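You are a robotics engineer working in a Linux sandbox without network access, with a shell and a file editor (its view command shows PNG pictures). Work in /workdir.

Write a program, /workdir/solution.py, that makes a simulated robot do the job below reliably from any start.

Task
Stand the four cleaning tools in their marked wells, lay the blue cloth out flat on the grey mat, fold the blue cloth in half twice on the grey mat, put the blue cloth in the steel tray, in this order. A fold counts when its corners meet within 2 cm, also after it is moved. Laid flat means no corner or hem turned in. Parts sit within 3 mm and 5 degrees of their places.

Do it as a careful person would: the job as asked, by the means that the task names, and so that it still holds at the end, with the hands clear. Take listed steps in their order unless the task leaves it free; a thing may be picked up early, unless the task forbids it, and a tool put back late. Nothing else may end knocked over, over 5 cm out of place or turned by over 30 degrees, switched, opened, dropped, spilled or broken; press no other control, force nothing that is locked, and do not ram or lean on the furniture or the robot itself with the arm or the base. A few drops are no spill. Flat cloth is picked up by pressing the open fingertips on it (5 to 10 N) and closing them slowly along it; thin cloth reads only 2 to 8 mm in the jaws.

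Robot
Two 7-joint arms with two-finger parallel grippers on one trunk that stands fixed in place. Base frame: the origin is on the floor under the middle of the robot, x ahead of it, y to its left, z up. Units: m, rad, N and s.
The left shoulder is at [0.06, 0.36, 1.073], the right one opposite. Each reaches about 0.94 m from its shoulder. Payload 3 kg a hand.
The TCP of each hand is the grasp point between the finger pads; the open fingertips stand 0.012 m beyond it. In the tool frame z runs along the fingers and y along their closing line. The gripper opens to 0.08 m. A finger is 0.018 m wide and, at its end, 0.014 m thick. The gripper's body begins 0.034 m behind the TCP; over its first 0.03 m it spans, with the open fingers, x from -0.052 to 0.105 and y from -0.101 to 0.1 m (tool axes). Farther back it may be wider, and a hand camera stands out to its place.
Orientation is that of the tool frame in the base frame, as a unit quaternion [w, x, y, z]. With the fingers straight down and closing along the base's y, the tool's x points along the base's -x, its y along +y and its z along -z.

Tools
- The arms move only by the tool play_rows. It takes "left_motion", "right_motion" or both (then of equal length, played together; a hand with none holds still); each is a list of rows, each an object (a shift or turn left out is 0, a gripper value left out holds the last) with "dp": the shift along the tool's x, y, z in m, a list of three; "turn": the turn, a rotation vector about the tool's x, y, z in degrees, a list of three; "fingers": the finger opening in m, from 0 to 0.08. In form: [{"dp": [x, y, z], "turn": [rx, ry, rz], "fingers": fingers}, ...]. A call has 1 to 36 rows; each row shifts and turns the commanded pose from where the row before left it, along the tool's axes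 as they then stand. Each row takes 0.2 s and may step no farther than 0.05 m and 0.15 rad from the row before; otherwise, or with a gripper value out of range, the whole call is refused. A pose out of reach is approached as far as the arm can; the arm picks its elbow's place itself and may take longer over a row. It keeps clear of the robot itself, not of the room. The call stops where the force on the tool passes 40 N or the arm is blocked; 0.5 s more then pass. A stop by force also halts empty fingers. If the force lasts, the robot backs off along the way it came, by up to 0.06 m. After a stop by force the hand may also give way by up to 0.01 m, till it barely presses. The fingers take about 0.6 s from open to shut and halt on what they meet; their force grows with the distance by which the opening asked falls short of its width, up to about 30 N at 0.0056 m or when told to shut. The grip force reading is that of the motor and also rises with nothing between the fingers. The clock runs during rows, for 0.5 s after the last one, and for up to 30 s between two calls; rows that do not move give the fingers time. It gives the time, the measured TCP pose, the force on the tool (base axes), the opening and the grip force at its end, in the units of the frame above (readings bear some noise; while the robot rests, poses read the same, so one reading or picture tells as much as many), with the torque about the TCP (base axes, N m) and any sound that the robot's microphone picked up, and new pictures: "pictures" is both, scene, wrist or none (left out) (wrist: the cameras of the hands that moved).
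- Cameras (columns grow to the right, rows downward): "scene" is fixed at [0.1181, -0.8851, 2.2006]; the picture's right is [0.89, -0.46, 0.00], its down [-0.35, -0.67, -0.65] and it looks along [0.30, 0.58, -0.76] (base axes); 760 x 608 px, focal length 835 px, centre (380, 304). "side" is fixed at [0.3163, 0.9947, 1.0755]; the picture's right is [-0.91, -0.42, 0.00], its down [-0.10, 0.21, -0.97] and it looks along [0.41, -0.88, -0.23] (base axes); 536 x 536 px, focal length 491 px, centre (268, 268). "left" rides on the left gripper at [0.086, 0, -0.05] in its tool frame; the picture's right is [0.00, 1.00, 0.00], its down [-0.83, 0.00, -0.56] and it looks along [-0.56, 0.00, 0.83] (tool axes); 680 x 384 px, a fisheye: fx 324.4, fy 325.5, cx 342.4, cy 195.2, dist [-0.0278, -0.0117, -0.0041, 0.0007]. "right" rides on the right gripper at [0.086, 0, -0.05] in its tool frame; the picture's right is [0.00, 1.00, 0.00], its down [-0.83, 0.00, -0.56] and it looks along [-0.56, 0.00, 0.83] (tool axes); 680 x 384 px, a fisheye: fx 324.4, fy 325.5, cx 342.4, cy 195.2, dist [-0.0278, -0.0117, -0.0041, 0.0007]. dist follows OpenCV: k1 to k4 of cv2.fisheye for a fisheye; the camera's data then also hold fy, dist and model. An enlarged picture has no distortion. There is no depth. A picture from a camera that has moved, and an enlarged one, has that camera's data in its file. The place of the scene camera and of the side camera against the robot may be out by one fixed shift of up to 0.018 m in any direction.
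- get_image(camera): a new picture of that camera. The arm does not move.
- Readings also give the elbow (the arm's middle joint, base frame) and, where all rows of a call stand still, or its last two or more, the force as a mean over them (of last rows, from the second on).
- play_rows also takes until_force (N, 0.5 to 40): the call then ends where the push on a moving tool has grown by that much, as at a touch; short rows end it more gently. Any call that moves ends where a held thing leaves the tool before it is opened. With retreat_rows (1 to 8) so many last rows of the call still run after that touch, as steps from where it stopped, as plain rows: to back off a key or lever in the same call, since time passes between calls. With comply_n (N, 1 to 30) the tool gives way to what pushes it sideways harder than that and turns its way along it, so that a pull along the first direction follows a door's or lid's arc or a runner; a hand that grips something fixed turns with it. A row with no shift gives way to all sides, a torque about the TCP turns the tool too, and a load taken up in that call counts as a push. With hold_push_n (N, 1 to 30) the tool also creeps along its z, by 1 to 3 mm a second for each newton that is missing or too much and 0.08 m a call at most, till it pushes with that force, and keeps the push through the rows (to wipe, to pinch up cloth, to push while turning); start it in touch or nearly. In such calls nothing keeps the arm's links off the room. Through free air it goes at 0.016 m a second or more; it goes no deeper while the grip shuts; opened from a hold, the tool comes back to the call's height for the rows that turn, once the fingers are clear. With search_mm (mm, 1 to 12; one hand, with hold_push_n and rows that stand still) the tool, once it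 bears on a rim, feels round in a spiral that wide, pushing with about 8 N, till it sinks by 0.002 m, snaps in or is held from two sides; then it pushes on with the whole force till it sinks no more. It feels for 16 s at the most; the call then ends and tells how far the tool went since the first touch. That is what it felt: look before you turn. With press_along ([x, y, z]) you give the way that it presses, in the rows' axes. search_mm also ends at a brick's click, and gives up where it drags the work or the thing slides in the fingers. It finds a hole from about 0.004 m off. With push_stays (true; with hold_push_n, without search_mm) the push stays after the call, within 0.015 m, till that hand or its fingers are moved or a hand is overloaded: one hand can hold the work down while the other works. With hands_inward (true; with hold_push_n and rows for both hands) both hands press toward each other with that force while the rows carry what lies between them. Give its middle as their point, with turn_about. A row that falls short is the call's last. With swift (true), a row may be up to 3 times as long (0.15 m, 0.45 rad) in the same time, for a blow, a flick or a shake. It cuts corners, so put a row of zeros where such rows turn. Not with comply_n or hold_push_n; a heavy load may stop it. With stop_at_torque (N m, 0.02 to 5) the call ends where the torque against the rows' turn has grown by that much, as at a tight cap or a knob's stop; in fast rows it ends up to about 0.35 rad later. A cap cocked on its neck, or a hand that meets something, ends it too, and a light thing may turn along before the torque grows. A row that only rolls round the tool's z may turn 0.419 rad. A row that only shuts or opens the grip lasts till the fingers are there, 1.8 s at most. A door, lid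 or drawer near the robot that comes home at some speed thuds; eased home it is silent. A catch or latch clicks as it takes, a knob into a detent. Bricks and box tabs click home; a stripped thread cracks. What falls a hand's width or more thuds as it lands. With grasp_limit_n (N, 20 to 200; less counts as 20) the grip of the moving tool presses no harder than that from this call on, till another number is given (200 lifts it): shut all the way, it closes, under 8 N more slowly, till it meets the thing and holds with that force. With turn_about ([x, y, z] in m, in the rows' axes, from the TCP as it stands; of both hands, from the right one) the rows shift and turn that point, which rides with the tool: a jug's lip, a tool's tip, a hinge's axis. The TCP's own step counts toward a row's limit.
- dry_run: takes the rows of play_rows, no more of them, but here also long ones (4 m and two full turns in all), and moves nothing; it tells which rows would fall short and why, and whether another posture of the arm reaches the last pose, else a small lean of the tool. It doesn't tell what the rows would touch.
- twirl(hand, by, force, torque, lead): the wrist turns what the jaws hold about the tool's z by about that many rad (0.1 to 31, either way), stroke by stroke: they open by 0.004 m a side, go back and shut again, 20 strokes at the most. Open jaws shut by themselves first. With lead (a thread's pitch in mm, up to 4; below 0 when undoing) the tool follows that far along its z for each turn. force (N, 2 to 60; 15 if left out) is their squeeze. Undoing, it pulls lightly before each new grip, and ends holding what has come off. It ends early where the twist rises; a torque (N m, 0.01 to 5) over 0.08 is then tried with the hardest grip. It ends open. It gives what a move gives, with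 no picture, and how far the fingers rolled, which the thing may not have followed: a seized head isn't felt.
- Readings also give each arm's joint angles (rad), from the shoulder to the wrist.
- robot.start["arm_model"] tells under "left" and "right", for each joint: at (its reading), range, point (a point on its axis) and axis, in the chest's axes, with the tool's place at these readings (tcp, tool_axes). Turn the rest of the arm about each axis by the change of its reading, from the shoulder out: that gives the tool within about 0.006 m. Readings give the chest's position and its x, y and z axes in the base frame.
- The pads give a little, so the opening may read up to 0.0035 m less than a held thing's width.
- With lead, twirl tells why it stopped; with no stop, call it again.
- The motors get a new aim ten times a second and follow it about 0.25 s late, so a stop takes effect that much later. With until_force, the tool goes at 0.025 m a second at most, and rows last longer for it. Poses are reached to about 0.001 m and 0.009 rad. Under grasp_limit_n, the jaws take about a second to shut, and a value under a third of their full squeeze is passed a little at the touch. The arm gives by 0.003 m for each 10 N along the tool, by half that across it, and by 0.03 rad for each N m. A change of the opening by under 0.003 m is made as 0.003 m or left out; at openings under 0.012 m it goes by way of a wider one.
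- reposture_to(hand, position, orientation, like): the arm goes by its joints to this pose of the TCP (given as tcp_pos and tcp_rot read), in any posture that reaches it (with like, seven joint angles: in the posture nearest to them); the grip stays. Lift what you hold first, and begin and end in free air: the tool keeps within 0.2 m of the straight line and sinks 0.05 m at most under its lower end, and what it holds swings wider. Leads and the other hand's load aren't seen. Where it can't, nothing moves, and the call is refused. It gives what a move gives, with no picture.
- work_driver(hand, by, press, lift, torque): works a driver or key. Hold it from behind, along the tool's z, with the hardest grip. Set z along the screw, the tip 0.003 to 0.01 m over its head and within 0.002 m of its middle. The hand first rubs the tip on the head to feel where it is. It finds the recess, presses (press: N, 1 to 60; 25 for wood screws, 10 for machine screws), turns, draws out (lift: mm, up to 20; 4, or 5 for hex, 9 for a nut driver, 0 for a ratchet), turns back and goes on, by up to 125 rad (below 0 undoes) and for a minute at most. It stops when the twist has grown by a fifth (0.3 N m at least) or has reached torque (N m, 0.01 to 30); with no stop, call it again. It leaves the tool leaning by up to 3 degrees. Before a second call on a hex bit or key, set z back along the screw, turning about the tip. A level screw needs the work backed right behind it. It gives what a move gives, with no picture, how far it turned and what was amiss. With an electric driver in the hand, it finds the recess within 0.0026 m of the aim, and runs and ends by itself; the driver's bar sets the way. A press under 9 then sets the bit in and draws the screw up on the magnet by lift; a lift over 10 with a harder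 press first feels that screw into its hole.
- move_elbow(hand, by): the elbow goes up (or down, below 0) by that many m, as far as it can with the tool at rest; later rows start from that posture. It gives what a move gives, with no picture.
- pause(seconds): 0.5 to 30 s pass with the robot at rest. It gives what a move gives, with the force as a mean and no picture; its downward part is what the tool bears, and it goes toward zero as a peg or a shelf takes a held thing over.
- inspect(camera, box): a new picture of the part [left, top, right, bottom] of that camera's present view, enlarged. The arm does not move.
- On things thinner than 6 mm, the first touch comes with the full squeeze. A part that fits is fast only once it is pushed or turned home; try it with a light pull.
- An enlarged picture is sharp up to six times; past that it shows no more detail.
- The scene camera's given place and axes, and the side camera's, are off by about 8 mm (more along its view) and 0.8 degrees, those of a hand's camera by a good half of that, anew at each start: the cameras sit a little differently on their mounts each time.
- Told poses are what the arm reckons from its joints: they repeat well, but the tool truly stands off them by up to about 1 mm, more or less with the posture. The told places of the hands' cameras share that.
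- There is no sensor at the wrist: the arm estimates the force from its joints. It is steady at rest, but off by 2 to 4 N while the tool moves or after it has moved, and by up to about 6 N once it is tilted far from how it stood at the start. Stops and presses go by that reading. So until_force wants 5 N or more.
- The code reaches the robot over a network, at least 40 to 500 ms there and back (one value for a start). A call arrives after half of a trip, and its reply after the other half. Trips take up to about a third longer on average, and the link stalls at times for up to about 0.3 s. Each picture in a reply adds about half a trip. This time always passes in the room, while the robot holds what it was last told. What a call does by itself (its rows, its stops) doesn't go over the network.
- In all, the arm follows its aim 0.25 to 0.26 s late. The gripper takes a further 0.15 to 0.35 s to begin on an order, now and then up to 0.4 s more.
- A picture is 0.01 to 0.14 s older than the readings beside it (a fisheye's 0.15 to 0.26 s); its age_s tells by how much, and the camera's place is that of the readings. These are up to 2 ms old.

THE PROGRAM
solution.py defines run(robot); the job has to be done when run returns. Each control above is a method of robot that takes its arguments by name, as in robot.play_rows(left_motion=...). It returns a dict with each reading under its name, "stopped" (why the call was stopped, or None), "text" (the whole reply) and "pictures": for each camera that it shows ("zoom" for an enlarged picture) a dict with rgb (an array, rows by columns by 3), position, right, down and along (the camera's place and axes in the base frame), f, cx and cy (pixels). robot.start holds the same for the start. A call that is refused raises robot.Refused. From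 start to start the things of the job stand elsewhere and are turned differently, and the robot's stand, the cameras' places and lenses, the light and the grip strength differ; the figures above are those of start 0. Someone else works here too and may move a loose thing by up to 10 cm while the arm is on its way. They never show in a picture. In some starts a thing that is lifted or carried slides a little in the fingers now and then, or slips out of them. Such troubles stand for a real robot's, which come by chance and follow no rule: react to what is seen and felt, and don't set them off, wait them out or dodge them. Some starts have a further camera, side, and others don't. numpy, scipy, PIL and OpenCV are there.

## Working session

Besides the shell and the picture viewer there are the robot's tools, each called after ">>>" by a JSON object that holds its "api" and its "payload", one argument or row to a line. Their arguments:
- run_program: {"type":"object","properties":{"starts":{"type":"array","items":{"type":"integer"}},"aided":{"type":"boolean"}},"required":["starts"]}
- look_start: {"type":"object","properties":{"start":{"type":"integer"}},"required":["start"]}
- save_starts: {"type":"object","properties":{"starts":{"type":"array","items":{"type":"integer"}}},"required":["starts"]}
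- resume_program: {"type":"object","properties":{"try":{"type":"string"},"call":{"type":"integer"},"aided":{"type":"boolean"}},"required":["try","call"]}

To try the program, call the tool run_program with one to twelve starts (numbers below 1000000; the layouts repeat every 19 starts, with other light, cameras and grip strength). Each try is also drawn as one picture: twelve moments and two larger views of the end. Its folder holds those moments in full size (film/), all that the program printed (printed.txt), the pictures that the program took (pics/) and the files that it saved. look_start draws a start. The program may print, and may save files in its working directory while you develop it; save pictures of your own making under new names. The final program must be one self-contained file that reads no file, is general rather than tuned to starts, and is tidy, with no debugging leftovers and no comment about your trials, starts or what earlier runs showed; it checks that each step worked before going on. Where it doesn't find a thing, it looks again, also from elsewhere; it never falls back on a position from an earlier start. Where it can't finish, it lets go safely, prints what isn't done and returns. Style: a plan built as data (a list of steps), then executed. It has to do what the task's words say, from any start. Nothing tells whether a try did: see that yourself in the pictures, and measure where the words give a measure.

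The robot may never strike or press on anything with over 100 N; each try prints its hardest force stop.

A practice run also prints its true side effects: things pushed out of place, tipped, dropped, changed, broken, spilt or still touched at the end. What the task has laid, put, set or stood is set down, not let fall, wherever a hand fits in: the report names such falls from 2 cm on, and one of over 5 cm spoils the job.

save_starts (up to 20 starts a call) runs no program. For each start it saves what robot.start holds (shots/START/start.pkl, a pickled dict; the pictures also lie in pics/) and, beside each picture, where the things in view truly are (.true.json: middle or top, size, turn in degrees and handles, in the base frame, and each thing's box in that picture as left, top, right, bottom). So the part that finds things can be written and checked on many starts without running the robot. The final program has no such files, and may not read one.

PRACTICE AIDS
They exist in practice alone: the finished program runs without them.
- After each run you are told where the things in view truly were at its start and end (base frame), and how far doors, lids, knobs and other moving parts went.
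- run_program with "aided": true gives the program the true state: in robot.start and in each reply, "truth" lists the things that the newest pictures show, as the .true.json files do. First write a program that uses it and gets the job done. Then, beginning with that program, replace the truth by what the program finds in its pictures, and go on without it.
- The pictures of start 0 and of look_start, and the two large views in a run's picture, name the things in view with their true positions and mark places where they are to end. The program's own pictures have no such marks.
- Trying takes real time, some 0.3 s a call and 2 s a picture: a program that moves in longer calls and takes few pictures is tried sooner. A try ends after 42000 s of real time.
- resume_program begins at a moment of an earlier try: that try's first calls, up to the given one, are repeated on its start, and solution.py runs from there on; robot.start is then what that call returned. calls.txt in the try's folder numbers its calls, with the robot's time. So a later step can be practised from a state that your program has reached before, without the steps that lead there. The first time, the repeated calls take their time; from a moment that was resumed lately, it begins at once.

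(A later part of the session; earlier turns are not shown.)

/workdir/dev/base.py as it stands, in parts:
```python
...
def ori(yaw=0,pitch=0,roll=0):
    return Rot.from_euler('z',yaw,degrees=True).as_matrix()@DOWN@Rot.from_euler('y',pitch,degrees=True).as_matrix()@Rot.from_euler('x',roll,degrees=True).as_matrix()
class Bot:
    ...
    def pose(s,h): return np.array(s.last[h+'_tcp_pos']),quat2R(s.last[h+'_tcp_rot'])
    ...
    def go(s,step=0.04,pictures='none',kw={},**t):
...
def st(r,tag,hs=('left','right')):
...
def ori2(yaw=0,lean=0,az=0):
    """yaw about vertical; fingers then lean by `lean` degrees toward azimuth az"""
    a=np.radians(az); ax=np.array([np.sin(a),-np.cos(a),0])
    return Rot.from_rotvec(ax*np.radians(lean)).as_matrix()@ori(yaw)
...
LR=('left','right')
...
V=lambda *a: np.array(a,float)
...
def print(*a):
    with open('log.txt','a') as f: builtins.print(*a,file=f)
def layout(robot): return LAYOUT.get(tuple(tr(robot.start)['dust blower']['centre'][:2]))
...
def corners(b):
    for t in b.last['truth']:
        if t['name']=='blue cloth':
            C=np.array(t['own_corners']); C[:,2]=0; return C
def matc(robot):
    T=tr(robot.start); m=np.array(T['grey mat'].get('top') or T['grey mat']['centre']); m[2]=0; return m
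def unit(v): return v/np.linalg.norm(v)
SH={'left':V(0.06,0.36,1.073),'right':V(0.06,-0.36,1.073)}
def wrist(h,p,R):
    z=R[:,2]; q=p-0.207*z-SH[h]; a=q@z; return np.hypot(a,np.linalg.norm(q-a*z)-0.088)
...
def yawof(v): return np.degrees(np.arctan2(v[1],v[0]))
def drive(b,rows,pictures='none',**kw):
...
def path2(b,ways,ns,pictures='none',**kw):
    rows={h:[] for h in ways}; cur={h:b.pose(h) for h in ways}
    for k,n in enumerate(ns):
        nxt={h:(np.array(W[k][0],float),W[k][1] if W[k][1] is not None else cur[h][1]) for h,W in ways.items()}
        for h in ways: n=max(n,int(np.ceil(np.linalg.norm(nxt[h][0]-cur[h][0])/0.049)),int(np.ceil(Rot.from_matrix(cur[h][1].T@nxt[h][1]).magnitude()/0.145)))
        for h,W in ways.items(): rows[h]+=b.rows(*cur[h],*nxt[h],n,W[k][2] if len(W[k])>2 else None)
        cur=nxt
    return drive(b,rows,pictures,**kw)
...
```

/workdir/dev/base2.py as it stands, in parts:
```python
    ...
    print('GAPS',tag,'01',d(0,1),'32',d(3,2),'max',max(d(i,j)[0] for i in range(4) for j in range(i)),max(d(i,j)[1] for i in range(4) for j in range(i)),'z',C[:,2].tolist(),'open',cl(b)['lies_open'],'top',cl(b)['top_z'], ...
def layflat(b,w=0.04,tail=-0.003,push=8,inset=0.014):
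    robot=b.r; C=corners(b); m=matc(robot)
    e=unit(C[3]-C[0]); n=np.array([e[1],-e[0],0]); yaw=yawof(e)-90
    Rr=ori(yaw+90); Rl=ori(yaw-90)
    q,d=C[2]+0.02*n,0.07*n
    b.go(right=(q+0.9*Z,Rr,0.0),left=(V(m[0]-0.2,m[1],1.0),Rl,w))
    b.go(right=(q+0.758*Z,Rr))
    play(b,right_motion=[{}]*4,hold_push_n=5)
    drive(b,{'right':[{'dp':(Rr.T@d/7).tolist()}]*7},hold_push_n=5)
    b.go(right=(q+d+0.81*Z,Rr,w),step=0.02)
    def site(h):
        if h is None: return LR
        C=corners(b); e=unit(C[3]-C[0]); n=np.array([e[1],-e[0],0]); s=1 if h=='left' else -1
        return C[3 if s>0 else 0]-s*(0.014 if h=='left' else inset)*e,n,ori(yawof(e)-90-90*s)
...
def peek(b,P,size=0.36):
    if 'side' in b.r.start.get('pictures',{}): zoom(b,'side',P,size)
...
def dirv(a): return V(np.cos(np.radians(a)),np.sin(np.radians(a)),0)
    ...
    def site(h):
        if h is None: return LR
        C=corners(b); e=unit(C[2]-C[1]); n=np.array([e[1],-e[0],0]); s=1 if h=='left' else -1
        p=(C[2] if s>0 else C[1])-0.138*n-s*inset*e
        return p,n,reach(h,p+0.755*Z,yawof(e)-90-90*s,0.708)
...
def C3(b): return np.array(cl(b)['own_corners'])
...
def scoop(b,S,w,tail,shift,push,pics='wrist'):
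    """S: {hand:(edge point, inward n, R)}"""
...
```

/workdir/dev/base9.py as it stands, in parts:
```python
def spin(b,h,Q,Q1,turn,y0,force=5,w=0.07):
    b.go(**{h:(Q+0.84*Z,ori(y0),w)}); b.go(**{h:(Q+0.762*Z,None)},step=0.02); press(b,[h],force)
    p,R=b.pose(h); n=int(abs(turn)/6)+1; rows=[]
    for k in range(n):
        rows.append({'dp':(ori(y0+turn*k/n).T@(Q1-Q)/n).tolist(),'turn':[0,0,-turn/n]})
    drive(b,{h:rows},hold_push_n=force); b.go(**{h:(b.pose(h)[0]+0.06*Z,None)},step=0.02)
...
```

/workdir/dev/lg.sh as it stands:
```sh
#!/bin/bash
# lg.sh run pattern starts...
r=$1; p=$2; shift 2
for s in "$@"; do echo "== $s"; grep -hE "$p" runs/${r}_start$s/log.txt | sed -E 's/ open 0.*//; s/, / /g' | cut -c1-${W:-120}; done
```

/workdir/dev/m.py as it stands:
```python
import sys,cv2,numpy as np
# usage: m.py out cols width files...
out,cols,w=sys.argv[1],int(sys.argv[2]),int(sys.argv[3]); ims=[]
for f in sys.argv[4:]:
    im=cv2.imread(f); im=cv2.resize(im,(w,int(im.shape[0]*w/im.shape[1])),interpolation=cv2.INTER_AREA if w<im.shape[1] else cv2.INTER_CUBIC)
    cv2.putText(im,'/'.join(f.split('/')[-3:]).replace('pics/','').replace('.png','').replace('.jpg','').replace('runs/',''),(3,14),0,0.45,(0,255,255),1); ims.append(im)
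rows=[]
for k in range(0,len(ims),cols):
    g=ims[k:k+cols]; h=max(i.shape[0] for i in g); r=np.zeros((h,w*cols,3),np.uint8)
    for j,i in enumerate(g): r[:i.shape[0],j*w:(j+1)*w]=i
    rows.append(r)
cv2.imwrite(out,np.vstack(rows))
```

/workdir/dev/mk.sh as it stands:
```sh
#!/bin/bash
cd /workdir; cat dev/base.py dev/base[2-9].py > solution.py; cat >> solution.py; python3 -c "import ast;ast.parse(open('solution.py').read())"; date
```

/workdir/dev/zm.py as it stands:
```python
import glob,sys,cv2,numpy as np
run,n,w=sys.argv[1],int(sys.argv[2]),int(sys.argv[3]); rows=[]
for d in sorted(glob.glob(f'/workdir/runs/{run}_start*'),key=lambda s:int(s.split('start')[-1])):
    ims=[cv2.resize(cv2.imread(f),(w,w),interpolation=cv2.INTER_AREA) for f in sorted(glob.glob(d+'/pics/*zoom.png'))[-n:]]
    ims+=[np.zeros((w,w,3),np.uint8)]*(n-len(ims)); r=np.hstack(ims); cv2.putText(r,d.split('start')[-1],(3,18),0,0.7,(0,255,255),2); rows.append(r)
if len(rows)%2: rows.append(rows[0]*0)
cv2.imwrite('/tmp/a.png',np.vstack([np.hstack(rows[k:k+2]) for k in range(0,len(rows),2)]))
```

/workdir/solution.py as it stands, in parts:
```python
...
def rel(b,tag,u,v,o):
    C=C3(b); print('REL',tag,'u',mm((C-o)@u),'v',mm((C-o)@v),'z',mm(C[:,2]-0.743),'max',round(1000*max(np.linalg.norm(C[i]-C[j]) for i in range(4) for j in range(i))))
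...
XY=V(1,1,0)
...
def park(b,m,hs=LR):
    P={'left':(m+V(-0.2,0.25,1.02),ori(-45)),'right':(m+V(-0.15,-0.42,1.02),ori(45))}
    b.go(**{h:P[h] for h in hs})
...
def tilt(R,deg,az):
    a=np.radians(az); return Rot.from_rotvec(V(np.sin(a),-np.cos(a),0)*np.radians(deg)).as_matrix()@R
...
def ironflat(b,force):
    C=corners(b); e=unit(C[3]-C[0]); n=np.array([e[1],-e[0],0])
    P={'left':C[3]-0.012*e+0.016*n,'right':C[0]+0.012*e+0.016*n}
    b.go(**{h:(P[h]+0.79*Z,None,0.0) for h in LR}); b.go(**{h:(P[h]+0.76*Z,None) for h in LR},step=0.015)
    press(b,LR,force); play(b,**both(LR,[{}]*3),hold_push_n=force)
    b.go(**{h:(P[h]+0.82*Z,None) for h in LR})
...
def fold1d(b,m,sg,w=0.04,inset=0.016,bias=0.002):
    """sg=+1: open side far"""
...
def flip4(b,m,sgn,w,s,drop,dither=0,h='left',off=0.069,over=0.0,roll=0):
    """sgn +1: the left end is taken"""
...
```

View /tmp/a.png

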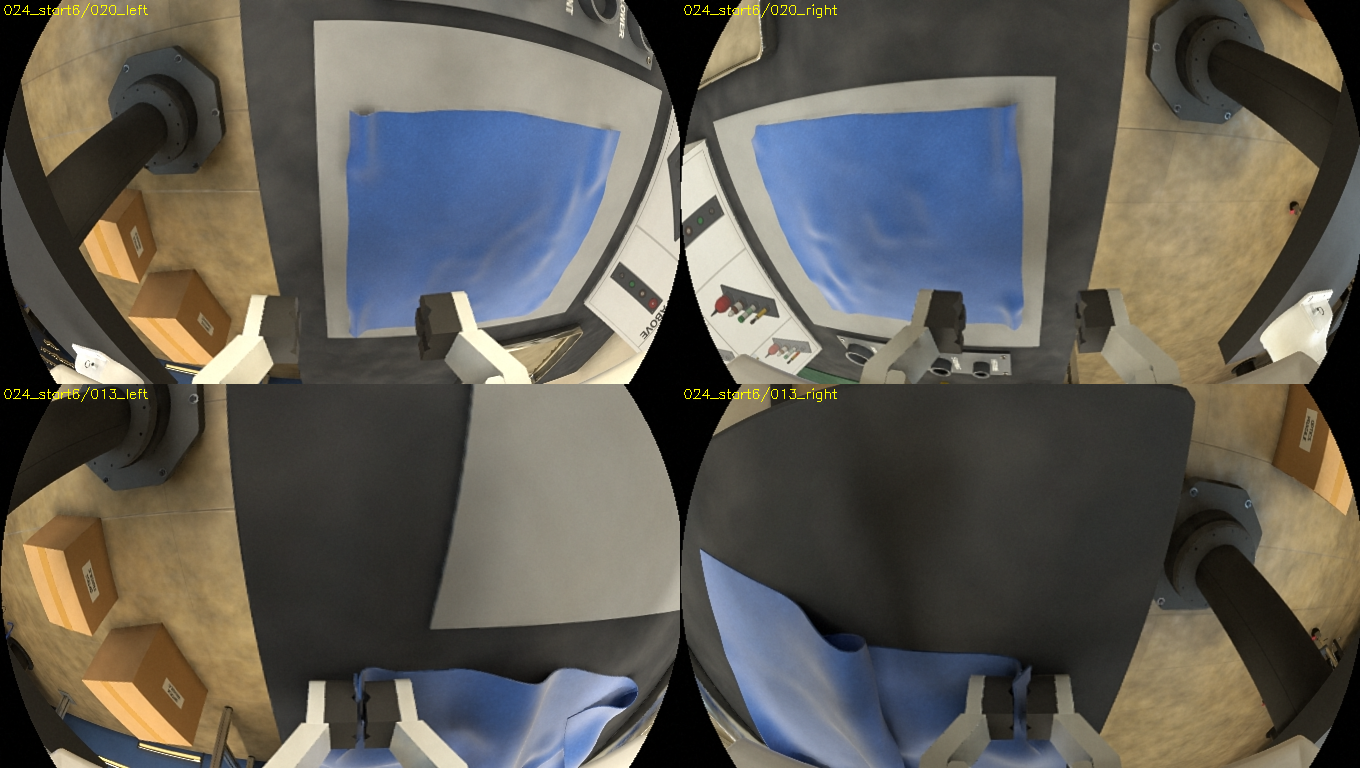

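```bash
cd /workdir; python3 - <<'EOF'
s=open('dev/base.py').read()
s=s.replace("def layflat(b,w=0.04,tail=-0.003,push=8,inset=0.014):","def layflat(b,w=0.04,tail=-0.003,push=8,inset=0.014,unfold=True):")
open('dev/base.py','w').write(s)
for f in ('dev/base.py','dev/base2.py'):
    s=open(f).read()
    old=s[s.find("    b.go(right=(q+0.9*Z,Rr,0.0),left="):s.find("    def site(h):\n        if h is None: return LR\n        C=corners(b); e=unit(C[3]-C[0])")] if "b.go(right=(q+0.9*Z,Rr,0.0),left=" in s else None
    if old:
        s=s.replace("def layflat(b,w=0.04,tail=-0.003,push=8,inset=0.014):","def layflat(b,w=0.04,tail=-0.003,push=8,inset=0.014,unfold=True):")
        s=s.replace(old,"    if unfold:\n"+''.join('    '+l+'\n' for l in old.rstrip('\n').split('\n')))
        open(f,'w').write(s); print('patched',f)
EOF
cat >> dev/base9.py <<'EOF'
def flat2(b,m):
    for k in range(3):
        if not layflat(b,unfold=k==0): return
        ironflat(b,15); rel(b,'ironed',X,Y,m); C=corners(b)
        if min(np.linalg.norm(C[i]-C[i-1]) for i in range(4))>0.2585: return True
def dragO(b,m,o,u,g,ins,w,zc,drop=0.0015,a1=-89,tail=-0.005,push=8):
    h='right'; T=m+V(0.145,-0.325,0); T1=T-V(np.clip(T[0]-0.85,0,0.012),0,0)
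    o=C3(b)[[0,1]].mean(0)*XY; Q=o+0.067*(g-u)
    Q1=next(q for q in (m+V(dx,-0.09,0) for dx in np.arange(0.1,-0.1,-0.01)) if np.linalg.norm((q+0.05*dirv(-60)-SH[h])[:2])<0.79 and np.linalg.norm((q-SH['left'])[:2])<0.77)
    a0=max(-85,min(-40,yawof(T1+0.2*Y-Q1)*0.7-25)); turn=(a0-yawof(-g)+180)%360-180
    spin(b,'left',Q,Q1,turn,-90); park(b,m,['left'])
    Rz=Rot.from_euler('z',turn,degrees=True); u=Rz.apply(u); g=Rz.apply(g); o=C3(b)[[0,1]].mean(0)*XY; rel(b,'spun',u,g,o)
    C=C3(b)*XY; P=o-ins*u; P=P+(min(C@g)-P@g)*g; n=g
    y0=yawof(n)%360+90; l0=next((l for l in range(0,16,2) if wrist(h,P+0.756*Z,ori2(y0,l,y0+180))<0.712),14)
    Rs=tilt(ori2(y0,l0,y0+180),np.degrees(drop/(w+0.014)),yawof(n)); b.go(right=(P+0.9*Z,ori(90))); b.go(right=(P+0.84*Z,Rs,w),pictures='wrist')
    st(scoop(b,{h:(P,n,Rs)},w,tail,0.5,push),'scoop3',[h]); rel(b,'closed3',u,g,o); peek(b,Q1+0.76*Z,0.25)
    p0=b.pose(h)[0]*XY; r=np.linalg.norm(p0-Q1); a0=yawof(-g)
    P1=T1+(0.069-w-tail+0.008)*dirv(a1)+(0.069-ins)*dirv(a1+90); W=[]; print('drag',l0,a0,r,Q1-m)
    c1=p0+0.08*dirv(a0); c2=P1-0.2*dirv(a1); c=p0-0.08*dirv(a0); N=24
    for k in np.linspace(0,1,N+1)[1:]:
        q=(1-k)**3*p0+3*k*(1-k)**2*c1+3*k*k*(1-k)*c2+k**3*P1; c=q-0.08*unit(q-c); a=yawof(q-c)
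        q=q+(0.772+(zc-0.772)*min(1,k/0.2,(1-k)/0.1))*Z; y=y0+a-a0; y+=(180-y)*min(1,k*1.2)**2; az=yawof(q-SH[h])
        l=next((l for l in range(0,44,2) if wrist(h,q,ori2(y,l,az))<0.708),44); W.append((q,ori2(y,l,az)))
    st(path2(b,{h:W[:12]},[1]*12),'mid',[h]); rel(b,'mid',X,Y,T)
    st(path2(b,{h:W[12:19]},[1]*7),'rim',[h]); rel(b,'rim',X,Y,T); peek(b,W[18][0]-0.04*Z+0.04*Y,0.3)
    st(path2(b,{h:W[19:]},[2]*5),'in',[h]); rel(b,'in',X,Y,T)
    drive(b,{h:[{'fingers':0.04}]}); d=dirv(a1); q=P1
    path2(b,{h:[(q+0.778*Z,None),(q+0.02*d+0.779*Z,None),(q+0.032*d+0.784*Z,None),(q+0.052*d+0.784*Z,None),(q+0.052*d+0.83*Z,None),(T+V(-0.05,0,0.88),None)]},[1,3,2,2,3,4],'wrist'); rel(b,'TRAY',X,Y,T); peek(b,T+0.75*Z,0.3)
EOF
dev/mk.sh <<'EOF'
@guard
def run(robot):
    b=Bot(robot); L=layout(robot); m=matc(robot)
    var={0:(.069,.041,.80),1:(.069,.046,.80),2:(.069,.036,.80),3:(.045,.041,.80),4:(.03,.041,.80),5:(.069,.041,.80),
         6:(.069,.041,.80),7:(.069,.046,.80),8:(.045,.046,.80),9:(.069,.052,.80),14:(.045,.036,.80),11:(.069,.041,.81)}[L]; print('var',var)
    if not flat2(b,m): return
    if not fold1d(b,m,1): return
    o,u,g=flip4(b,m,1,.041,0.0,.0015)
    dragO(b,m,o,u,g,*var)
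EOF
sed -n '/^def layflat/,/def site/p' solution.py
```

```text
patched dev/base2.py
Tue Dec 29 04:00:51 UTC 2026
def layflat(b,w=0.04,tail=-0.003,push=8,inset=0.014,unfold=True):
    robot=b.r; C=corners(b); m=matc(robot)
    e=unit(C[3]-C[0]); n=np.array([e[1],-e[0],0]); yaw=yawof(e)-90
    Rr=ori(yaw+90); Rl=ori(yaw-90)
    q,d=C[2]+0.02*n,0.07*n
    if unfold:
        b.go(right=(q+0.9*Z,Rr,0.0),left=(V(m[0]-0.2,m[1],1.0),Rl,w))
        b.go(right=(q+0.758*Z,Rr))
        play(b,right_motion=[{}]*4,hold_push_n=5)
        drive(b,{'right':[{'dp':(Rr.T@d/7).tolist()}]*7},hold_push_n=5)
        b.go(right=(q+d+0.81*Z,Rr,w),step=0.02)
    def site(h):
```

>>> {"api": "run_program", "payload": {
  "starts": [0,1,2,3,4,5,6,7,8,9,11,14],
  "aided": true
}}

```text
start 0: the program ran to its end; ended at 142 s after 61 calls; force stops 0; side effects: none; picture: runs/025_start0/film.png
truly, at the start (base frame, m): dust blower middle [0.562, 0.526, 0.797], turned 94.0 degrees; dropper bottle middle [0.863, 0.533, 0.785], turned 16.0 degrees; swab tube middle [0.635, 0.5, 0.789], turned -106.0 degrees; lens brush middle [0.76, 0.489, 0.791], turned -67.0 degrees; blue cloth middle [0.635, -0.203, 0.746], its own corners [[0.568, -0.313, 0.741], [0.723, -0.351, 0.741], [0.626, -0.121, 0.749], [0.561, -0.05, 0.741]], 51% lying open; grey mat top [0.718, 0.165, 0.742], turned -90.0 degrees; steel tray top [0.863, -0.16, 0.744], turned -90.0 degrees
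truly, at the end (base frame, m): dust blower middle [0.562, 0.526, 0.797], turned 94.0 degrees; dropper bottle middle [0.863, 0.533, 0.785], turned 16.0 degrees; swab tube middle [0.635, 0.5, 0.789], turned -106.0 degrees; lens brush middle [0.76, 0.489, 0.791], turned -67.0 degrees; blue cloth middle [0.844, -0.096, 0.751], its own corners [[0.901, -0.004, 0.743], [0.9, -0.009, 0.743], [0.913, -0.221, 0.745], [0.916, -0.216, 0.745]], 44% lying open; grey mat top [0.718, 0.165, 0.742], turned -90.0 degrees; steel tray top [0.863, -0.16, 0.744], turned -90.0 degrees; steel tray middle [0.863, -0.16, 0.752], turned -90.0 degrees; thumb nut middle [0.718, 0.698, 0.746], turned 90.0 degrees

start 1: the program ran to its end; ended at 144 s after 60 calls; force stops 0; side effects: none; picture: runs/025_start1/film.png
truly, at the start (base frame, m): dust blower middle [0.792, 0.562, 0.797], turned 124.0 degrees; dropper bottle middle [0.695, 0.59, 0.785], turned -121.0 degrees; swab tube middle [0.73, 0.542, 0.789], turned -91.0 degrees; lens brush middle [0.694, 0.522, 0.791], turned -84.0 degrees; blue cloth middle [0.565, -0.153, 0.746], its own corners [[0.492, -0.26, 0.741], [0.644, -0.306, 0.741], [0.561, -0.072, 0.749], [0.501, 0.004, 0.741]], 51% lying open; grey mat top [0.668, 0.215, 0.742], turned -90.0 degrees; steel tray top [0.813, -0.11, 0.744], turned -90.0 degrees; steel tray middle [0.813, -0.11, 0.752], turned -90.0 degrees
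truly, at the end (base frame, m): dust blower middle [0.792, 0.562, 0.797], turned 124.0 degrees; dropper bottle middle [0.695, 0.59, 0.785], turned -121.0 degrees; swab tube middle [0.73, 0.542, 0.789], turned -91.0 degrees; lens brush middle [0.694, 0.522, 0.791], turned -84.0 degrees; blue cloth middle [0.795, -0.045, 0.751], its own corners [[0.842, 0.05, 0.743], [0.842, 0.044, 0.743], [0.879, -0.162, 0.745], [0.881, -0.159, 0.748]], 43% lying open; grey mat top [0.668, 0.215, 0.742], turned -90.0 degrees; steel tray top [0.813, -0.11, 0.744], turned -90.0 degrees; steel tray middle [0.813, -0.11, 0.752], turned -90.0 degrees; thumb nut middle [0.668, 0.748, 0.746], turned 90.0 degrees; leaflet middle [0.982, 0.278, 0.873], turned -82.0 degrees

start 2: the program ran to its end; ended at 155 s after 60 calls; force stops 0; side effects: none; picture: runs/025_start2/film.png
truly, at the start (base frame, m): dust blower middle [0.591, 0.404, 0.797], turned 59.0 degrees; dropper bottle middle [0.826, 0.402, 0.785], turned -64.0 degrees; swab tube middle [0.75, 0.365, 0.789], turned -91.0 degrees; lens brush middle [0.688, 0.413, 0.791], turned -91.0 degrees; blue cloth middle [0.591, -0.299, 0.746], its own corners [[0.503, -0.394, 0.741], [0.647, -0.462, 0.741], [0.598, -0.218, 0.75], [0.55, -0.134, 0.741]], 50% lying open; grey mat top [0.718, 0.065, 0.742], turned -90.0 degrees; steel tray top [0.863, -0.26, 0.744], turned -90.0 degrees
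truly, at the end (base frame, m): dust blower middle [0.591, 0.404, 0.797], turned 59.0 degrees; dropper bottle middle [0.826, 0.402, 0.785], turned -64.0 degrees; swab tube middle [0.75, 0.365, 0.789], turned -91.0 degrees; lens brush middle [0.688, 0.413, 0.791], turned -91.0 degrees; blue cloth middle [0.834, -0.193, 0.752], its own corners [[0.882, -0.103, 0.743], [0.882, -0.108, 0.744], [0.922, -0.308, 0.745], [0.919, -0.304, 0.748]], 44% lying open; grey mat top [0.718, 0.065, 0.742], turned -90.0 degrees; steel tray top [0.863, -0.26, 0.744], turned -90.0 degrees; steel tray middle [0.863, -0.26, 0.752], turned -90.0 degrees; thumb nut middle [0.718, 0.598, 0.746], turned 90.0 degrees

start 3: the program ran to its end; ended at 144 s after 61 calls; force stops 0; side effects: none; picture: runs/025_start3/film.png
truly, at the start (base frame, m): dust blower middle [0.575, 0.518, 0.797], turned 129.0 degrees; dropper bottle middle [0.842, 0.517, 0.785], turned 152.0 degrees; swab tube middle [0.763, 0.512, 0.789], turned -84.0 degrees; lens brush middle [0.635, 0.493, 0.791], turned -96.0 degrees; blue cloth middle [0.601, -0.191, 0.746], its own corners [[0.514, -0.286, 0.741], [0.659, -0.353, 0.741], [0.609, -0.109, 0.749], [0.559, -0.026, 0.741]], 51% lying open; grey mat top [0.718, 0.165, 0.742], turned -90.0 degrees; steel tray top [0.863, -0.16, 0.744], turned -90.0 degrees; steel tray middle [0.863, -0.16, 0.752], turned -90.0 degrees
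truly, at the end (base frame, m): dust blower middle [0.575, 0.518, 0.797], turned 129.0 degrees; dropper bottle middle [0.842, 0.517, 0.785], turned 152.0 degrees; swab tube middle [0.763, 0.512, 0.789], turned -84.0 degrees; lens brush middle [0.635, 0.493, 0.791], turned -96.0 degrees; blue cloth middle [0.872, -0.099, 0.753], its own corners [[0.92, -0.055, 0.741], [0.92, -0.055, 0.748], [0.909, -0.234, 0.751], [0.912, -0.226, 0.763]], 39% lying open; grey mat top [0.718, 0.165, 0.742], turned -90.0 degrees; steel tray top [0.863, -0.16, 0.744], turned -90.0 degrees; steel tray middle [0.863, -0.16, 0.752], turned -90.0 degrees; thumb nut middle [0.718, 0.698, 0.746], turned 90.0 degrees

start 4: the program ran to its end; ended at 137 s after 61 calls; force stops 0; side effects: none; picture: runs/025_start4/film.png
truly, at the start (base frame, m): dust blower middle [0.569, 0.405, 0.797], turned 84.0 degrees; dropper bottle middle [0.563, 0.329, 0.785], turned 33.0 degrees; swab tube middle [0.782, 0.365, 0.789], turned -86.0 degrees; lens brush middle [0.655, 0.413, 0.791], turned -71.0 degrees; blue cloth middle [0.621, -0.301, 0.746], its own corners [[0.561, -0.415, 0.741], [0.718, -0.443, 0.741], [0.607, -0.22, 0.749], [0.539, -0.152, 0.741]], 51% lying open; grey mat top [0.718, 0.065, 0.742], turned -90.0 degrees; steel tray top [0.863, -0.26, 0.744], turned -90.0 degrees; thumb nut middle [0.718, 0.598, 0.746], turned 90.0 degrees; thumb nut middle [0.788, 0.598, 0.746], turned 90.0 degrees
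truly, at the end (base frame, m): dust blower middle [0.569, 0.405, 0.797], turned 84.0 degrees; dropper bottle middle [0.563, 0.329, 0.785], turned 33.0 degrees; swab tube middle [0.782, 0.365, 0.789], turned -86.0 degrees; lens brush middle [0.655, 0.413, 0.791], turned -71.0 degrees; blue cloth middle [0.871, -0.195, 0.753], its own corners [[0.924, -0.154, 0.743], [0.923, -0.147, 0.757], [0.91, -0.328, 0.756], [0.907, -0.323, 0.77]], 37% lying open; grey mat top [0.718, 0.065, 0.742], turned -90.0 degrees; steel tray top [0.863, -0.26, 0.744], turned -90.0 degrees; steel tray middle [0.863, -0.26, 0.752], turned -90.0 degrees; thumb nut middle [0.718, 0.598, 0.746], turned 90.0 degrees

start 5: the program ran to its end; ended at 148 s after 62 calls; force stops 0; side effects: none; picture: runs/025_start5/film.png
truly, at the start (base frame, m): dust blower middle [0.397, 0.436, 0.797], turned -87.0 degrees; dropper bottle middle [0.774, 0.473, 0.785], turned 68.0 degrees; swab tube middle [0.562, 0.49, 0.789], turned -58.0 degrees; lens brush middle [0.464, 0.42, 0.791], turned -97.0 degrees; blue cloth middle [0.434, -0.216, 0.746], its own corners [[0.363, -0.328, 0.741], [0.521, -0.365, 0.741], [0.426, -0.135, 0.749], [0.362, -0.062, 0.741]], 51% lying open; grey mat top [0.568, 0.115, 0.742], turned -90.0 degrees; steel tray top [0.713, -0.21, 0.744], turned -90.0 degrees; steel tray middle [0.713, -0.21, 0.752], turned -90.0 degrees
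truly, at the end (base frame, m): dust blower middle [0.397, 0.436, 0.797], turned -87.0 degrees; dropper bottle middle [0.774, 0.473, 0.785], turned 68.0 degrees; swab tube middle [0.562, 0.49, 0.789], turned -58.0 degrees; lens brush middle [0.464, 0.42, 0.791], turned -97.0 degrees; blue cloth middle [0.721, -0.195, 0.753], its own corners [[0.772, -0.106, 0.767], [0.782, -0.254, 0.744], [0.782, -0.277, 0.745], [0.784, -0.27, 0.746]], 29% lying open; grey mat top [0.568, 0.115, 0.742], turned -90.0 degrees; steel tray top [0.713, -0.21, 0.744], turned -90.0 degrees; steel tray middle [0.713, -0.21, 0.752], turned -90.0 degrees; thumb nut middle [0.568, 0.648, 0.746], turned 90.0 degrees

start 6: the program ran to its end; ended at 154 s after 60 calls; force stops 0; side effects: none; picture: runs/025_start6/film.png
truly, at the start (base frame, m): dust blower middle [0.578, 0.46, 0.797], turned 70.0 degrees; dropper bottle middle [0.649, 0.495, 0.785], turned -121.0 degrees; swab tube middle [0.854, 0.47, 0.789], turned -86.0 degrees; lens brush middle [0.752, 0.453, 0.791], turned -117.0 degrees; blue cloth middle [0.628, -0.226, 0.746], its own corners [[0.56, -0.337, 0.741], [0.715, -0.374, 0.741], [0.619, -0.145, 0.749], [0.555, -0.073, 0.741]], 52% lying open; grey mat top [0.768, 0.115, 0.742], turned -90.0 degrees; steel tray top [0.913, -0.21, 0.744], turned -90.0 degrees; steel tray middle [0.913, -0.21, 0.752], turned -90.0 degrees
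truly, at the end (base frame, m): dust blower middle [0.578, 0.46, 0.797], turned 70.0 degrees; dropper bottle middle [0.649, 0.495, 0.785], turned -121.0 degrees; swab tube middle [0.854, 0.47, 0.789], turned -86.0 degrees; lens brush middle [0.752, 0.453, 0.791], turned -117.0 degrees; blue cloth middle [0.887, -0.149, 0.752], its own corners [[0.929, -0.052, 0.743], [0.928, -0.055, 0.743], [0.978, -0.263, 0.749], [0.976, -0.262, 0.75]], 42% lying open; grey mat top [0.768, 0.115, 0.742], turned -90.0 degrees; steel tray top [0.913, -0.21, 0.744], turned -90.0 degrees; steel tray middle [0.913, -0.21, 0.752], turned -90.0 degrees; leaflet middle [1.075, 0.167, 0.873], turned -90.0 degrees; thumb nut middle [0.768, 0.648, 0.746], turned 90.0 degrees

start 7: the program ran to its end; ended at 140 s after 60 calls; force stops 0; side effects: none; picture: runs/025_start7/film.png
truly, at the start (base frame, m): dust blower middle [0.524, 0.376, 0.797], turned -86.0 degrees; dropper bottle middle [0.614, 0.437, 0.785], turned 36.0 degrees; swab tube middle [0.744, 0.397, 0.789], turned -72.0 degrees; lens brush middle [0.681, 0.405, 0.791], turned -58.0 degrees; blue cloth middle [0.537, -0.288, 0.746], its own corners [[0.483, -0.405, 0.741], [0.641, -0.425, 0.741], [0.52, -0.208, 0.749], [0.447, -0.144, 0.741]], 51% lying open; grey mat top [0.618, 0.065, 0.742], turned -90.0 degrees; steel tray top [0.763, -0.26, 0.744], turned -90.0 degrees; steel tray middle [0.763, -0.26, 0.752], turned -90.0 degrees
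truly, at the end (base frame, m): dust blower middle [0.524, 0.376, 0.797], turned -86.0 degrees; dropper bottle middle [0.614, 0.437, 0.785], turned 36.0 degrees; swab tube middle [0.744, 0.397, 0.789], turned -72.0 degrees; lens brush middle [0.681, 0.405, 0.791], turned -58.0 degrees; blue cloth middle [0.771, -0.247, 0.754], its own corners [[0.793, -0.158, 0.759], [0.793, -0.31, 0.745], [0.816, -0.334, 0.748], [0.818, -0.327, 0.752]], 27% lying open; grey mat top [0.618, 0.065, 0.742], turned -90.0 degrees; steel tray top [0.763, -0.26, 0.744], turned -90.0 degrees; steel tray middle [0.763, -0.26, 0.752], turned -90.0 degrees; thumb nut middle [0.618, 0.598, 0.746], turned 90.0 degrees

start 8: the program ran to its end; ended at 133 s after 60 calls; force stops 0; side effects: none; picture: runs/025_start8/film.png
truly, at the start (base frame, m): dust blower middle [0.487, 0.431, 0.797], turned 128.0 degrees; dropper bottle middle [0.734, 0.407, 0.785], turned 43.0 degrees; swab tube middle [0.601, 0.435, 0.789], turned -103.0 degrees; lens brush middle [0.631, 0.381, 0.791], turned -92.0 degrees; blue cloth middle [0.497, -0.282, 0.746], its own corners [[0.449, -0.404, 0.741], [0.609, -0.413, 0.741], [0.475, -0.204, 0.749], [0.398, -0.144, 0.741]], 51% lying open; grey mat top [0.618, 0.065, 0.742], turned -90.0 degrees; steel tray top [0.763, -0.26, 0.744], turned -90.0 degrees; thumb nut middle [0.618, 0.598, 0.746], turned 90.0 degrees; steel tray middle [0.763, -0.26, 0.752], turned -90.0 degrees; thumb nut middle [0.688, 0.598, 0.746], turned 90.0 degrees; thumb nut middle [0.758, 0.598, 0.746], turned 90.0 degrees
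truly, at the end (base frame, m): dust blower middle [0.487, 0.431, 0.797], turned 128.0 degrees; dropper bottle middle [0.734, 0.407, 0.785], turned 43.0 degrees; swab tube middle [0.601, 0.435, 0.789], turned -103.0 degrees; lens brush middle [0.631, 0.381, 0.791], turned -92.0 degrees; blue cloth middle [0.779, -0.241, 0.753], its own corners [[0.821, -0.149, 0.769], [0.831, -0.319, 0.745], [0.828, -0.328, 0.745], [0.828, -0.323, 0.751]], 28% lying open; grey mat top [0.618, 0.065, 0.742], turned -90.0 degrees; steel tray top [0.763, -0.26, 0.744], turned -90.0 degrees; steel tray middle [0.763, -0.26, 0.752], turned -90.0 degrees; thumb nut middle [0.618, 0.598, 0.746], turned 90.0 degrees

start 9: the program ran to its end; ended at 143 s after 61 calls; force stops 0; side effects: none; picture: runs/025_start9/film.png
truly, at the start (base frame, m): dust blower middle [0.561, 0.563, 0.797], turned -99.0 degrees; dropper bottle middle [0.784, 0.497, 0.785], turned -113.0 degrees; swab tube middle [0.84, 0.432, 0.789], turned -56.0 degrees; lens brush middle [0.601, 0.491, 0.791], turned -64.0 degrees; blue cloth middle [0.548, -0.184, 0.746], its own corners [[0.459, -0.277, 0.741], [0.601, -0.348, 0.741], [0.558, -0.103, 0.749], [0.511, -0.019, 0.741]], 51% lying open; grey mat top [0.668, 0.165, 0.742], turned -90.0 degrees; steel tray top [0.813, -0.16, 0.744], turned -90.0 degrees; steel tray middle [0.813, -0.16, 0.752], turned -90.0 degrees; thumb nut middle [0.668, 0.698, 0.746], turned 90.0 degrees
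truly, at the end (base frame, m): dust blower middle [0.561, 0.563, 0.797], turned -99.0 degrees; dropper bottle middle [0.784, 0.497, 0.785], turned -113.0 degrees; swab tube middle [0.84, 0.432, 0.789], turned -56.0 degrees; lens brush middle [0.601, 0.491, 0.791], turned -64.0 degrees; blue cloth middle [0.828, -0.147, 0.756], its own corners [[0.845, -0.025, 0.765], [0.857, -0.242, 0.745], [0.864, -0.249, 0.746], [0.869, -0.237, 0.755]], 31% lying open; grey mat top [0.668, 0.165, 0.742], turned -90.0 degrees; steel tray top [0.813, -0.16, 0.744], turned -90.0 degrees; steel tray middle [0.813, -0.16, 0.752], turned -90.0 degrees; thumb nut middle [0.668, 0.698, 0.746], turned 90.0 degrees

start 11: the program ran to its end; ended at 132 s after 61 calls; force stops 0; side effects: none; picture: runs/025_start11/film.png
truly, at the start (base frame, m): dust blower middle [0.499, 0.408, 0.797], turned 115.0 degrees; dropper bottle middle [0.567, 0.418, 0.785], turned 75.0 degrees; swab tube middle [0.844, 0.401, 0.789], turned -60.0 degrees; lens brush middle [0.719, 0.486, 0.791], turned -106.0 degrees; blue cloth middle [0.551, -0.213, 0.746], its own corners [[0.476, -0.318, 0.741], [0.627, -0.367, 0.741], [0.552, -0.127, 0.746], [0.489, -0.054, 0.743]], 51% lying open; grey mat top [0.668, 0.115, 0.742], turned -90.0 degrees; steel tray top [0.813, -0.21, 0.744], turned -90.0 degrees; steel tray middle [0.813, -0.21, 0.752], turned -90.0 degrees; thumb nut middle [0.668, 0.648, 0.746], turned 90.0 degrees; thumb nut middle [0.738, 0.648, 0.746], turned 90.0 degrees
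truly, at the end (base frame, m): dust blower middle [0.499, 0.408, 0.797], turned 115.0 degrees; dropper bottle middle [0.567, 0.418, 0.785], turned 75.0 degrees; swab tube middle [0.844, 0.401, 0.789], turned -60.0 degrees; lens brush middle [0.719, 0.486, 0.791], turned -106.0 degrees; blue cloth middle [0.823, -0.148, 0.751], its own corners [[0.894, -0.093, 0.744], [0.892, -0.097, 0.744], [0.878, -0.282, 0.745], [0.827, -0.223, 0.762]], 41% lying open; grey mat top [0.668, 0.115, 0.742], turned -90.0 degrees; steel tray top [0.813, -0.21, 0.744], turned -90.0 degrees; steel tray middle [0.813, -0.21, 0.752], turned -90.0 degrees; thumb nut middle [0.668, 0.648, 0.746], turned 90.0 degrees

start 14: the program ran to its end; ended at 154 s after 63 calls; force stops 0; side effects: none; picture: runs/025_start14/film.png
truly, at the start (base frame, m): dust blower middle [0.789, 0.495, 0.797], turned -8.0 degrees; dropper bottle middle [0.702, 0.55, 0.785], turned 155.0 degrees; swab tube middle [0.646, 0.509, 0.789], turned -107.0 degrees; lens brush middle [0.524, 0.487, 0.791], turned -70.0 degrees; blue cloth middle [0.539, -0.182, 0.746], its own corners [[0.468, -0.293, 0.741], [0.624, -0.333, 0.741], [0.533, -0.1, 0.749], [0.469, -0.028, 0.741]], 51% lying open; grey mat top [0.618, 0.165, 0.742], turned -90.0 degrees; steel tray top [0.763, -0.16, 0.744], turned -90.0 degrees; thumb nut middle [0.618, 0.698, 0.746], turned 90.0 degrees; thumb nut middle [0.688, 0.698, 0.746], turned 90.0 degrees; steel tray middle [0.763, -0.16, 0.752], turned -90.0 degrees; thumb nut middle [0.758, 0.698, 0.746], turned 90.0 degrees
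truly, at the end (base frame, m): dust blower middle [0.789, 0.495, 0.797], turned -8.0 degrees; dropper bottle middle [0.702, 0.55, 0.785], turned 155.0 degrees; swab tube middle [0.646, 0.509, 0.789], turned -107.0 degrees; lens brush middle [0.524, 0.487, 0.791], turned -70.0 degrees; blue cloth middle [0.76, -0.092, 0.753], its own corners [[0.814, 0.042, 0.741], [0.81, 0.046, 0.741], [0.826, -0.217, 0.745], [0.826, -0.22, 0.748]], 43% lying open; grey mat top [0.618, 0.165, 0.742], turned -90.0 degrees; steel tray top [0.763, -0.16, 0.744], turned -90.0 degrees; steel tray middle [0.763, -0.16, 0.752], turned -90.0 degrees; thumb nut middle [0.618, 0.698, 0.746], turned 90.0 degrees; leaflet middle [0.921, 0.233, 0.873], turned -88.0 degrees
```

```bash
cd /workdir; W=130 dev/lg.sh 025 'var|spun|closed3|scoop3|REL mid' 0 1 2 5 7 9 | sed -E 's/\[[0-9]+s t=[0-9.]+\]//'; python3 dev/zm.py 025 3 210
```

```text
== 0
var (0.069 0.041 0.8)
REL spun u [1 -1 -1 -5] v [1 -1 -11 -2] z [0 0 0 6] max 12
 scoop3: r p[0.7489 0.0456 0.7576] F[2.8 -0.8 8.3] o0.0031 g5.4
REL closed3 u [2 1 -10 -9] v [6 5 -2 3] z [2 2 6 16] max 18
REL mid u [-54 -53 19 15] v [246 244 157 166] z [0 1 47 59] max 124
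== 1
var (0.069 0.046 0.8)
REL spun u [0 0 0 -4] v [1 -1 -7 1] z [0 1 1 4] max 10
 scoop3: r p[0.7158 0.0999 0.7572] F[4.5 0.1 9.1] o0.0069 g4.3
REL closed3 u [-2 -10 -8 -5] v [2 0 2 8] z [2 2 25 20] max 24
REL mid u [-32 -31 27 26] v [242 237 173 177] z [0 0 65 64] max 112
== 2
var (0.069 0.036 0.8)
REL spun u [0 0 -2 -7] v [0 0 -7 2] z [0 1 0 5] max 11
 scoop3: r p[0.751 -0.0555 0.756] F[2.6 -1.0 7.7] o0.0026 g10.4
REL closed3 u [1 -1 -3 -8] v [7 6 1 9] z [2 3 16 14] max 16
REL mid u [-53 -52 13 9] v [246 244 176 175] z [0 1 53 51] max 110
== 5
var (0.069 0.041 0.8)
REL spun u [1 -1 1 -3] v [0 0 -6 3] z [0 1 1 5] max 10
 scoop3: r p[0.6893 -0.0088 0.7569] F[1.2 -1.4 7.6] o0.0026 g20.6
REL closed3 u [-4 -7 -5 -5] v [2 1 0 4] z [2 2 20 18] max 18
REL mid u [86 72 75 73] v [139 126 142 143] z [4 28 60 57] max 57
== 7
var (0.069 0.046 0.8)
REL spun u [0 0 0 -4] v [1 -1 -10 -3] z [-1 -1 -2 5] max 11
 scoop3: r p[0.7385 -0.0584 0.7565] F[-0.2 -2.8 8.7] o0.0024 g34.0
REL closed3 u [-15 -27 -35 -32] v [-7 -7 -10 -1] z [1 3 16 30] max 34
REL mid u [81 41 55 51] v [123 117 117 123] z [0 18 65 70] max 76
== 9
var (0.069 0.052 0.8)
REL spun u [-1 1 -1 -8] v [-1 1 -6 3] z [0 1 2 6] max 12
 scoop3: r p[0.7387 0.056 0.7578] F[1.8 -2.0 7.7] o0.0028 g22.0
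REL closed3 u [-5 -32 -31 -34] v [-11 5 14 70] z [0 4 46 44] max 97
REL mid u [82 32 26 -11] v [145 133 156 195] z [-2 44 89 65] max 125
```

View /tmp/a.png

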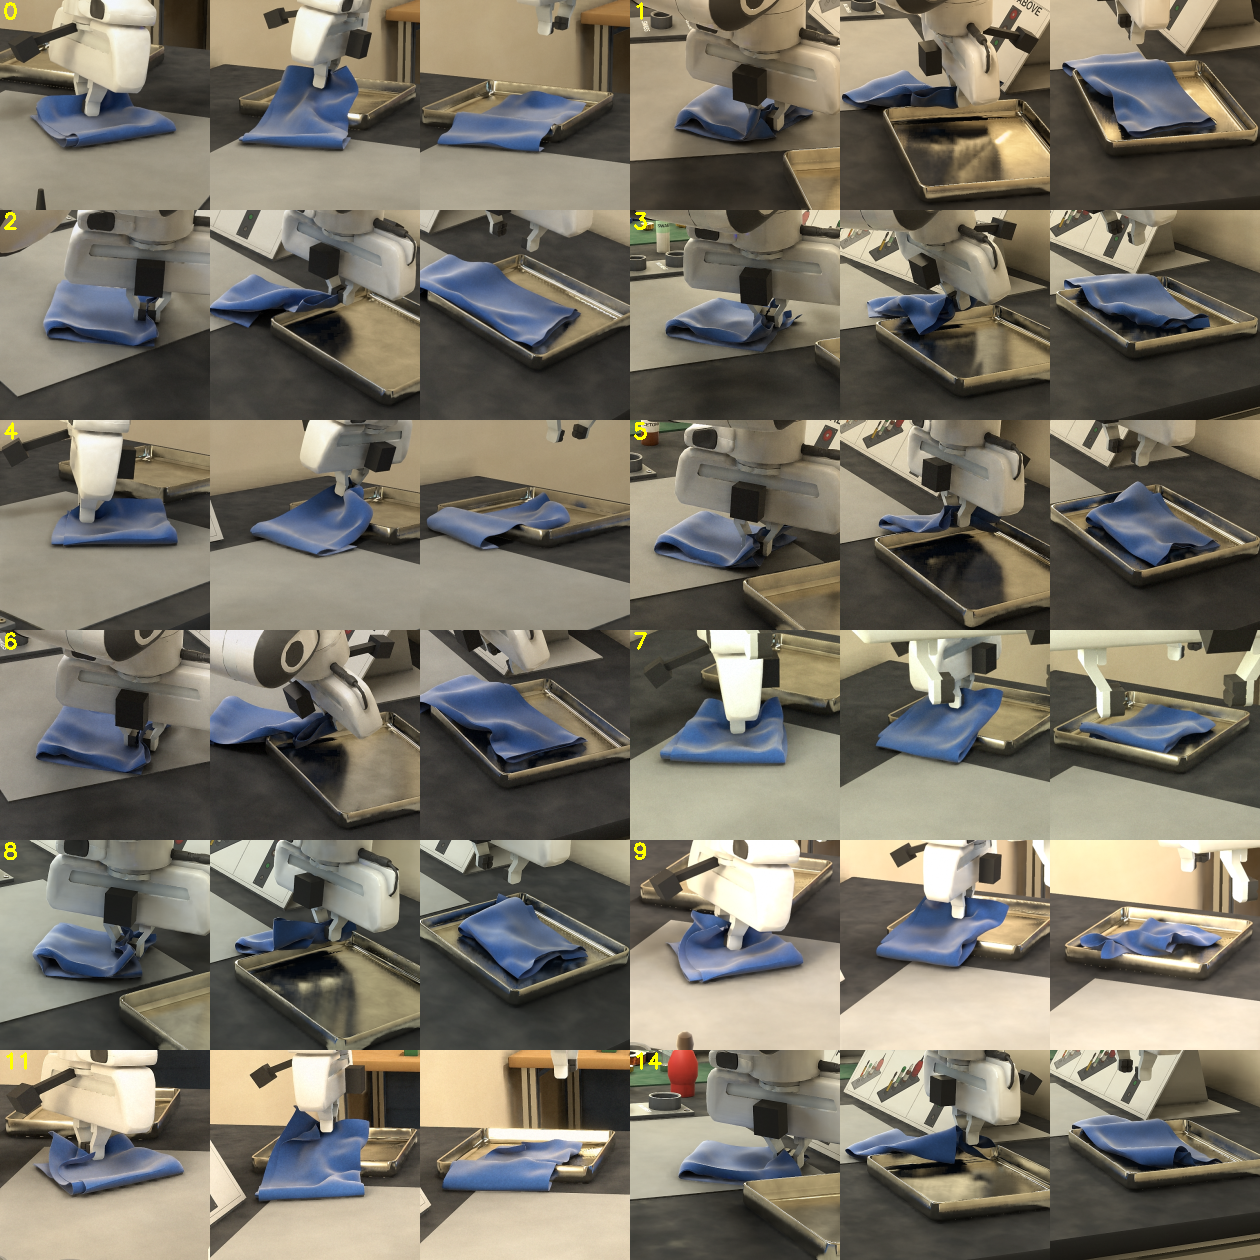

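```bash
cd /workdir; python3 dev/m.py /tmp/a.png 2 700 shots/0/pics/000_scene.png shots/5/pics/000_scene.png shots/18/pics/000_scene.png shots/1/pics/000_scene.png; python3 - <<'EOF'
import pickle,json
s=pickle.load(open('/workdir/shots/0/start.pkl','rb'))
print(json.dumps(s['arm_model']['right'])[:1800])
EOF
```

```text
{"at": [0.55013, -0.27489, 0.15551, 2.34747, 0.04835, 1.06605, 0.67684], "range": [[-2.86234, 2.86234], [-1.72788, 1.72788], [-2.86234, 2.86234], [0.10472, 3.03687], [-2.86234, 2.86234], [-0.57596, 3.12414], [-3.64774, 2.07694]], "point": [[0.06, -0.36, 0.0], [0.06, -0.36, 0.0], [-0.0131, -0.4049, 0.3041], [0.047, -0.3529, 0.3263], [0.3377, -0.1144, 0.2128], [0.3377, -0.1144, 0.2128], [0.4063, -0.0592, 0.1058]], "axis": [[0.0, 0.0, 1.0], [-0.5228, 0.8524, 0.0], [-0.2314, -0.1419, 0.9624], [-0.6436, 0.7642, -0.0421], [0.6825, 0.5482, -0.4833], [-0.6262, 0.7797, 0.0002], [0.0001, 0.0003, -1.0]], "slides": [false, false, false, false, false, false, false], "tcp": [0.4063, -0.0592, 0.0058], "tool_axes": [[-1.0, 0.0003, -0.0001], [0.0003, 1.0, 0.0003], [0.0001, 0.0003, -1.0]]}
```

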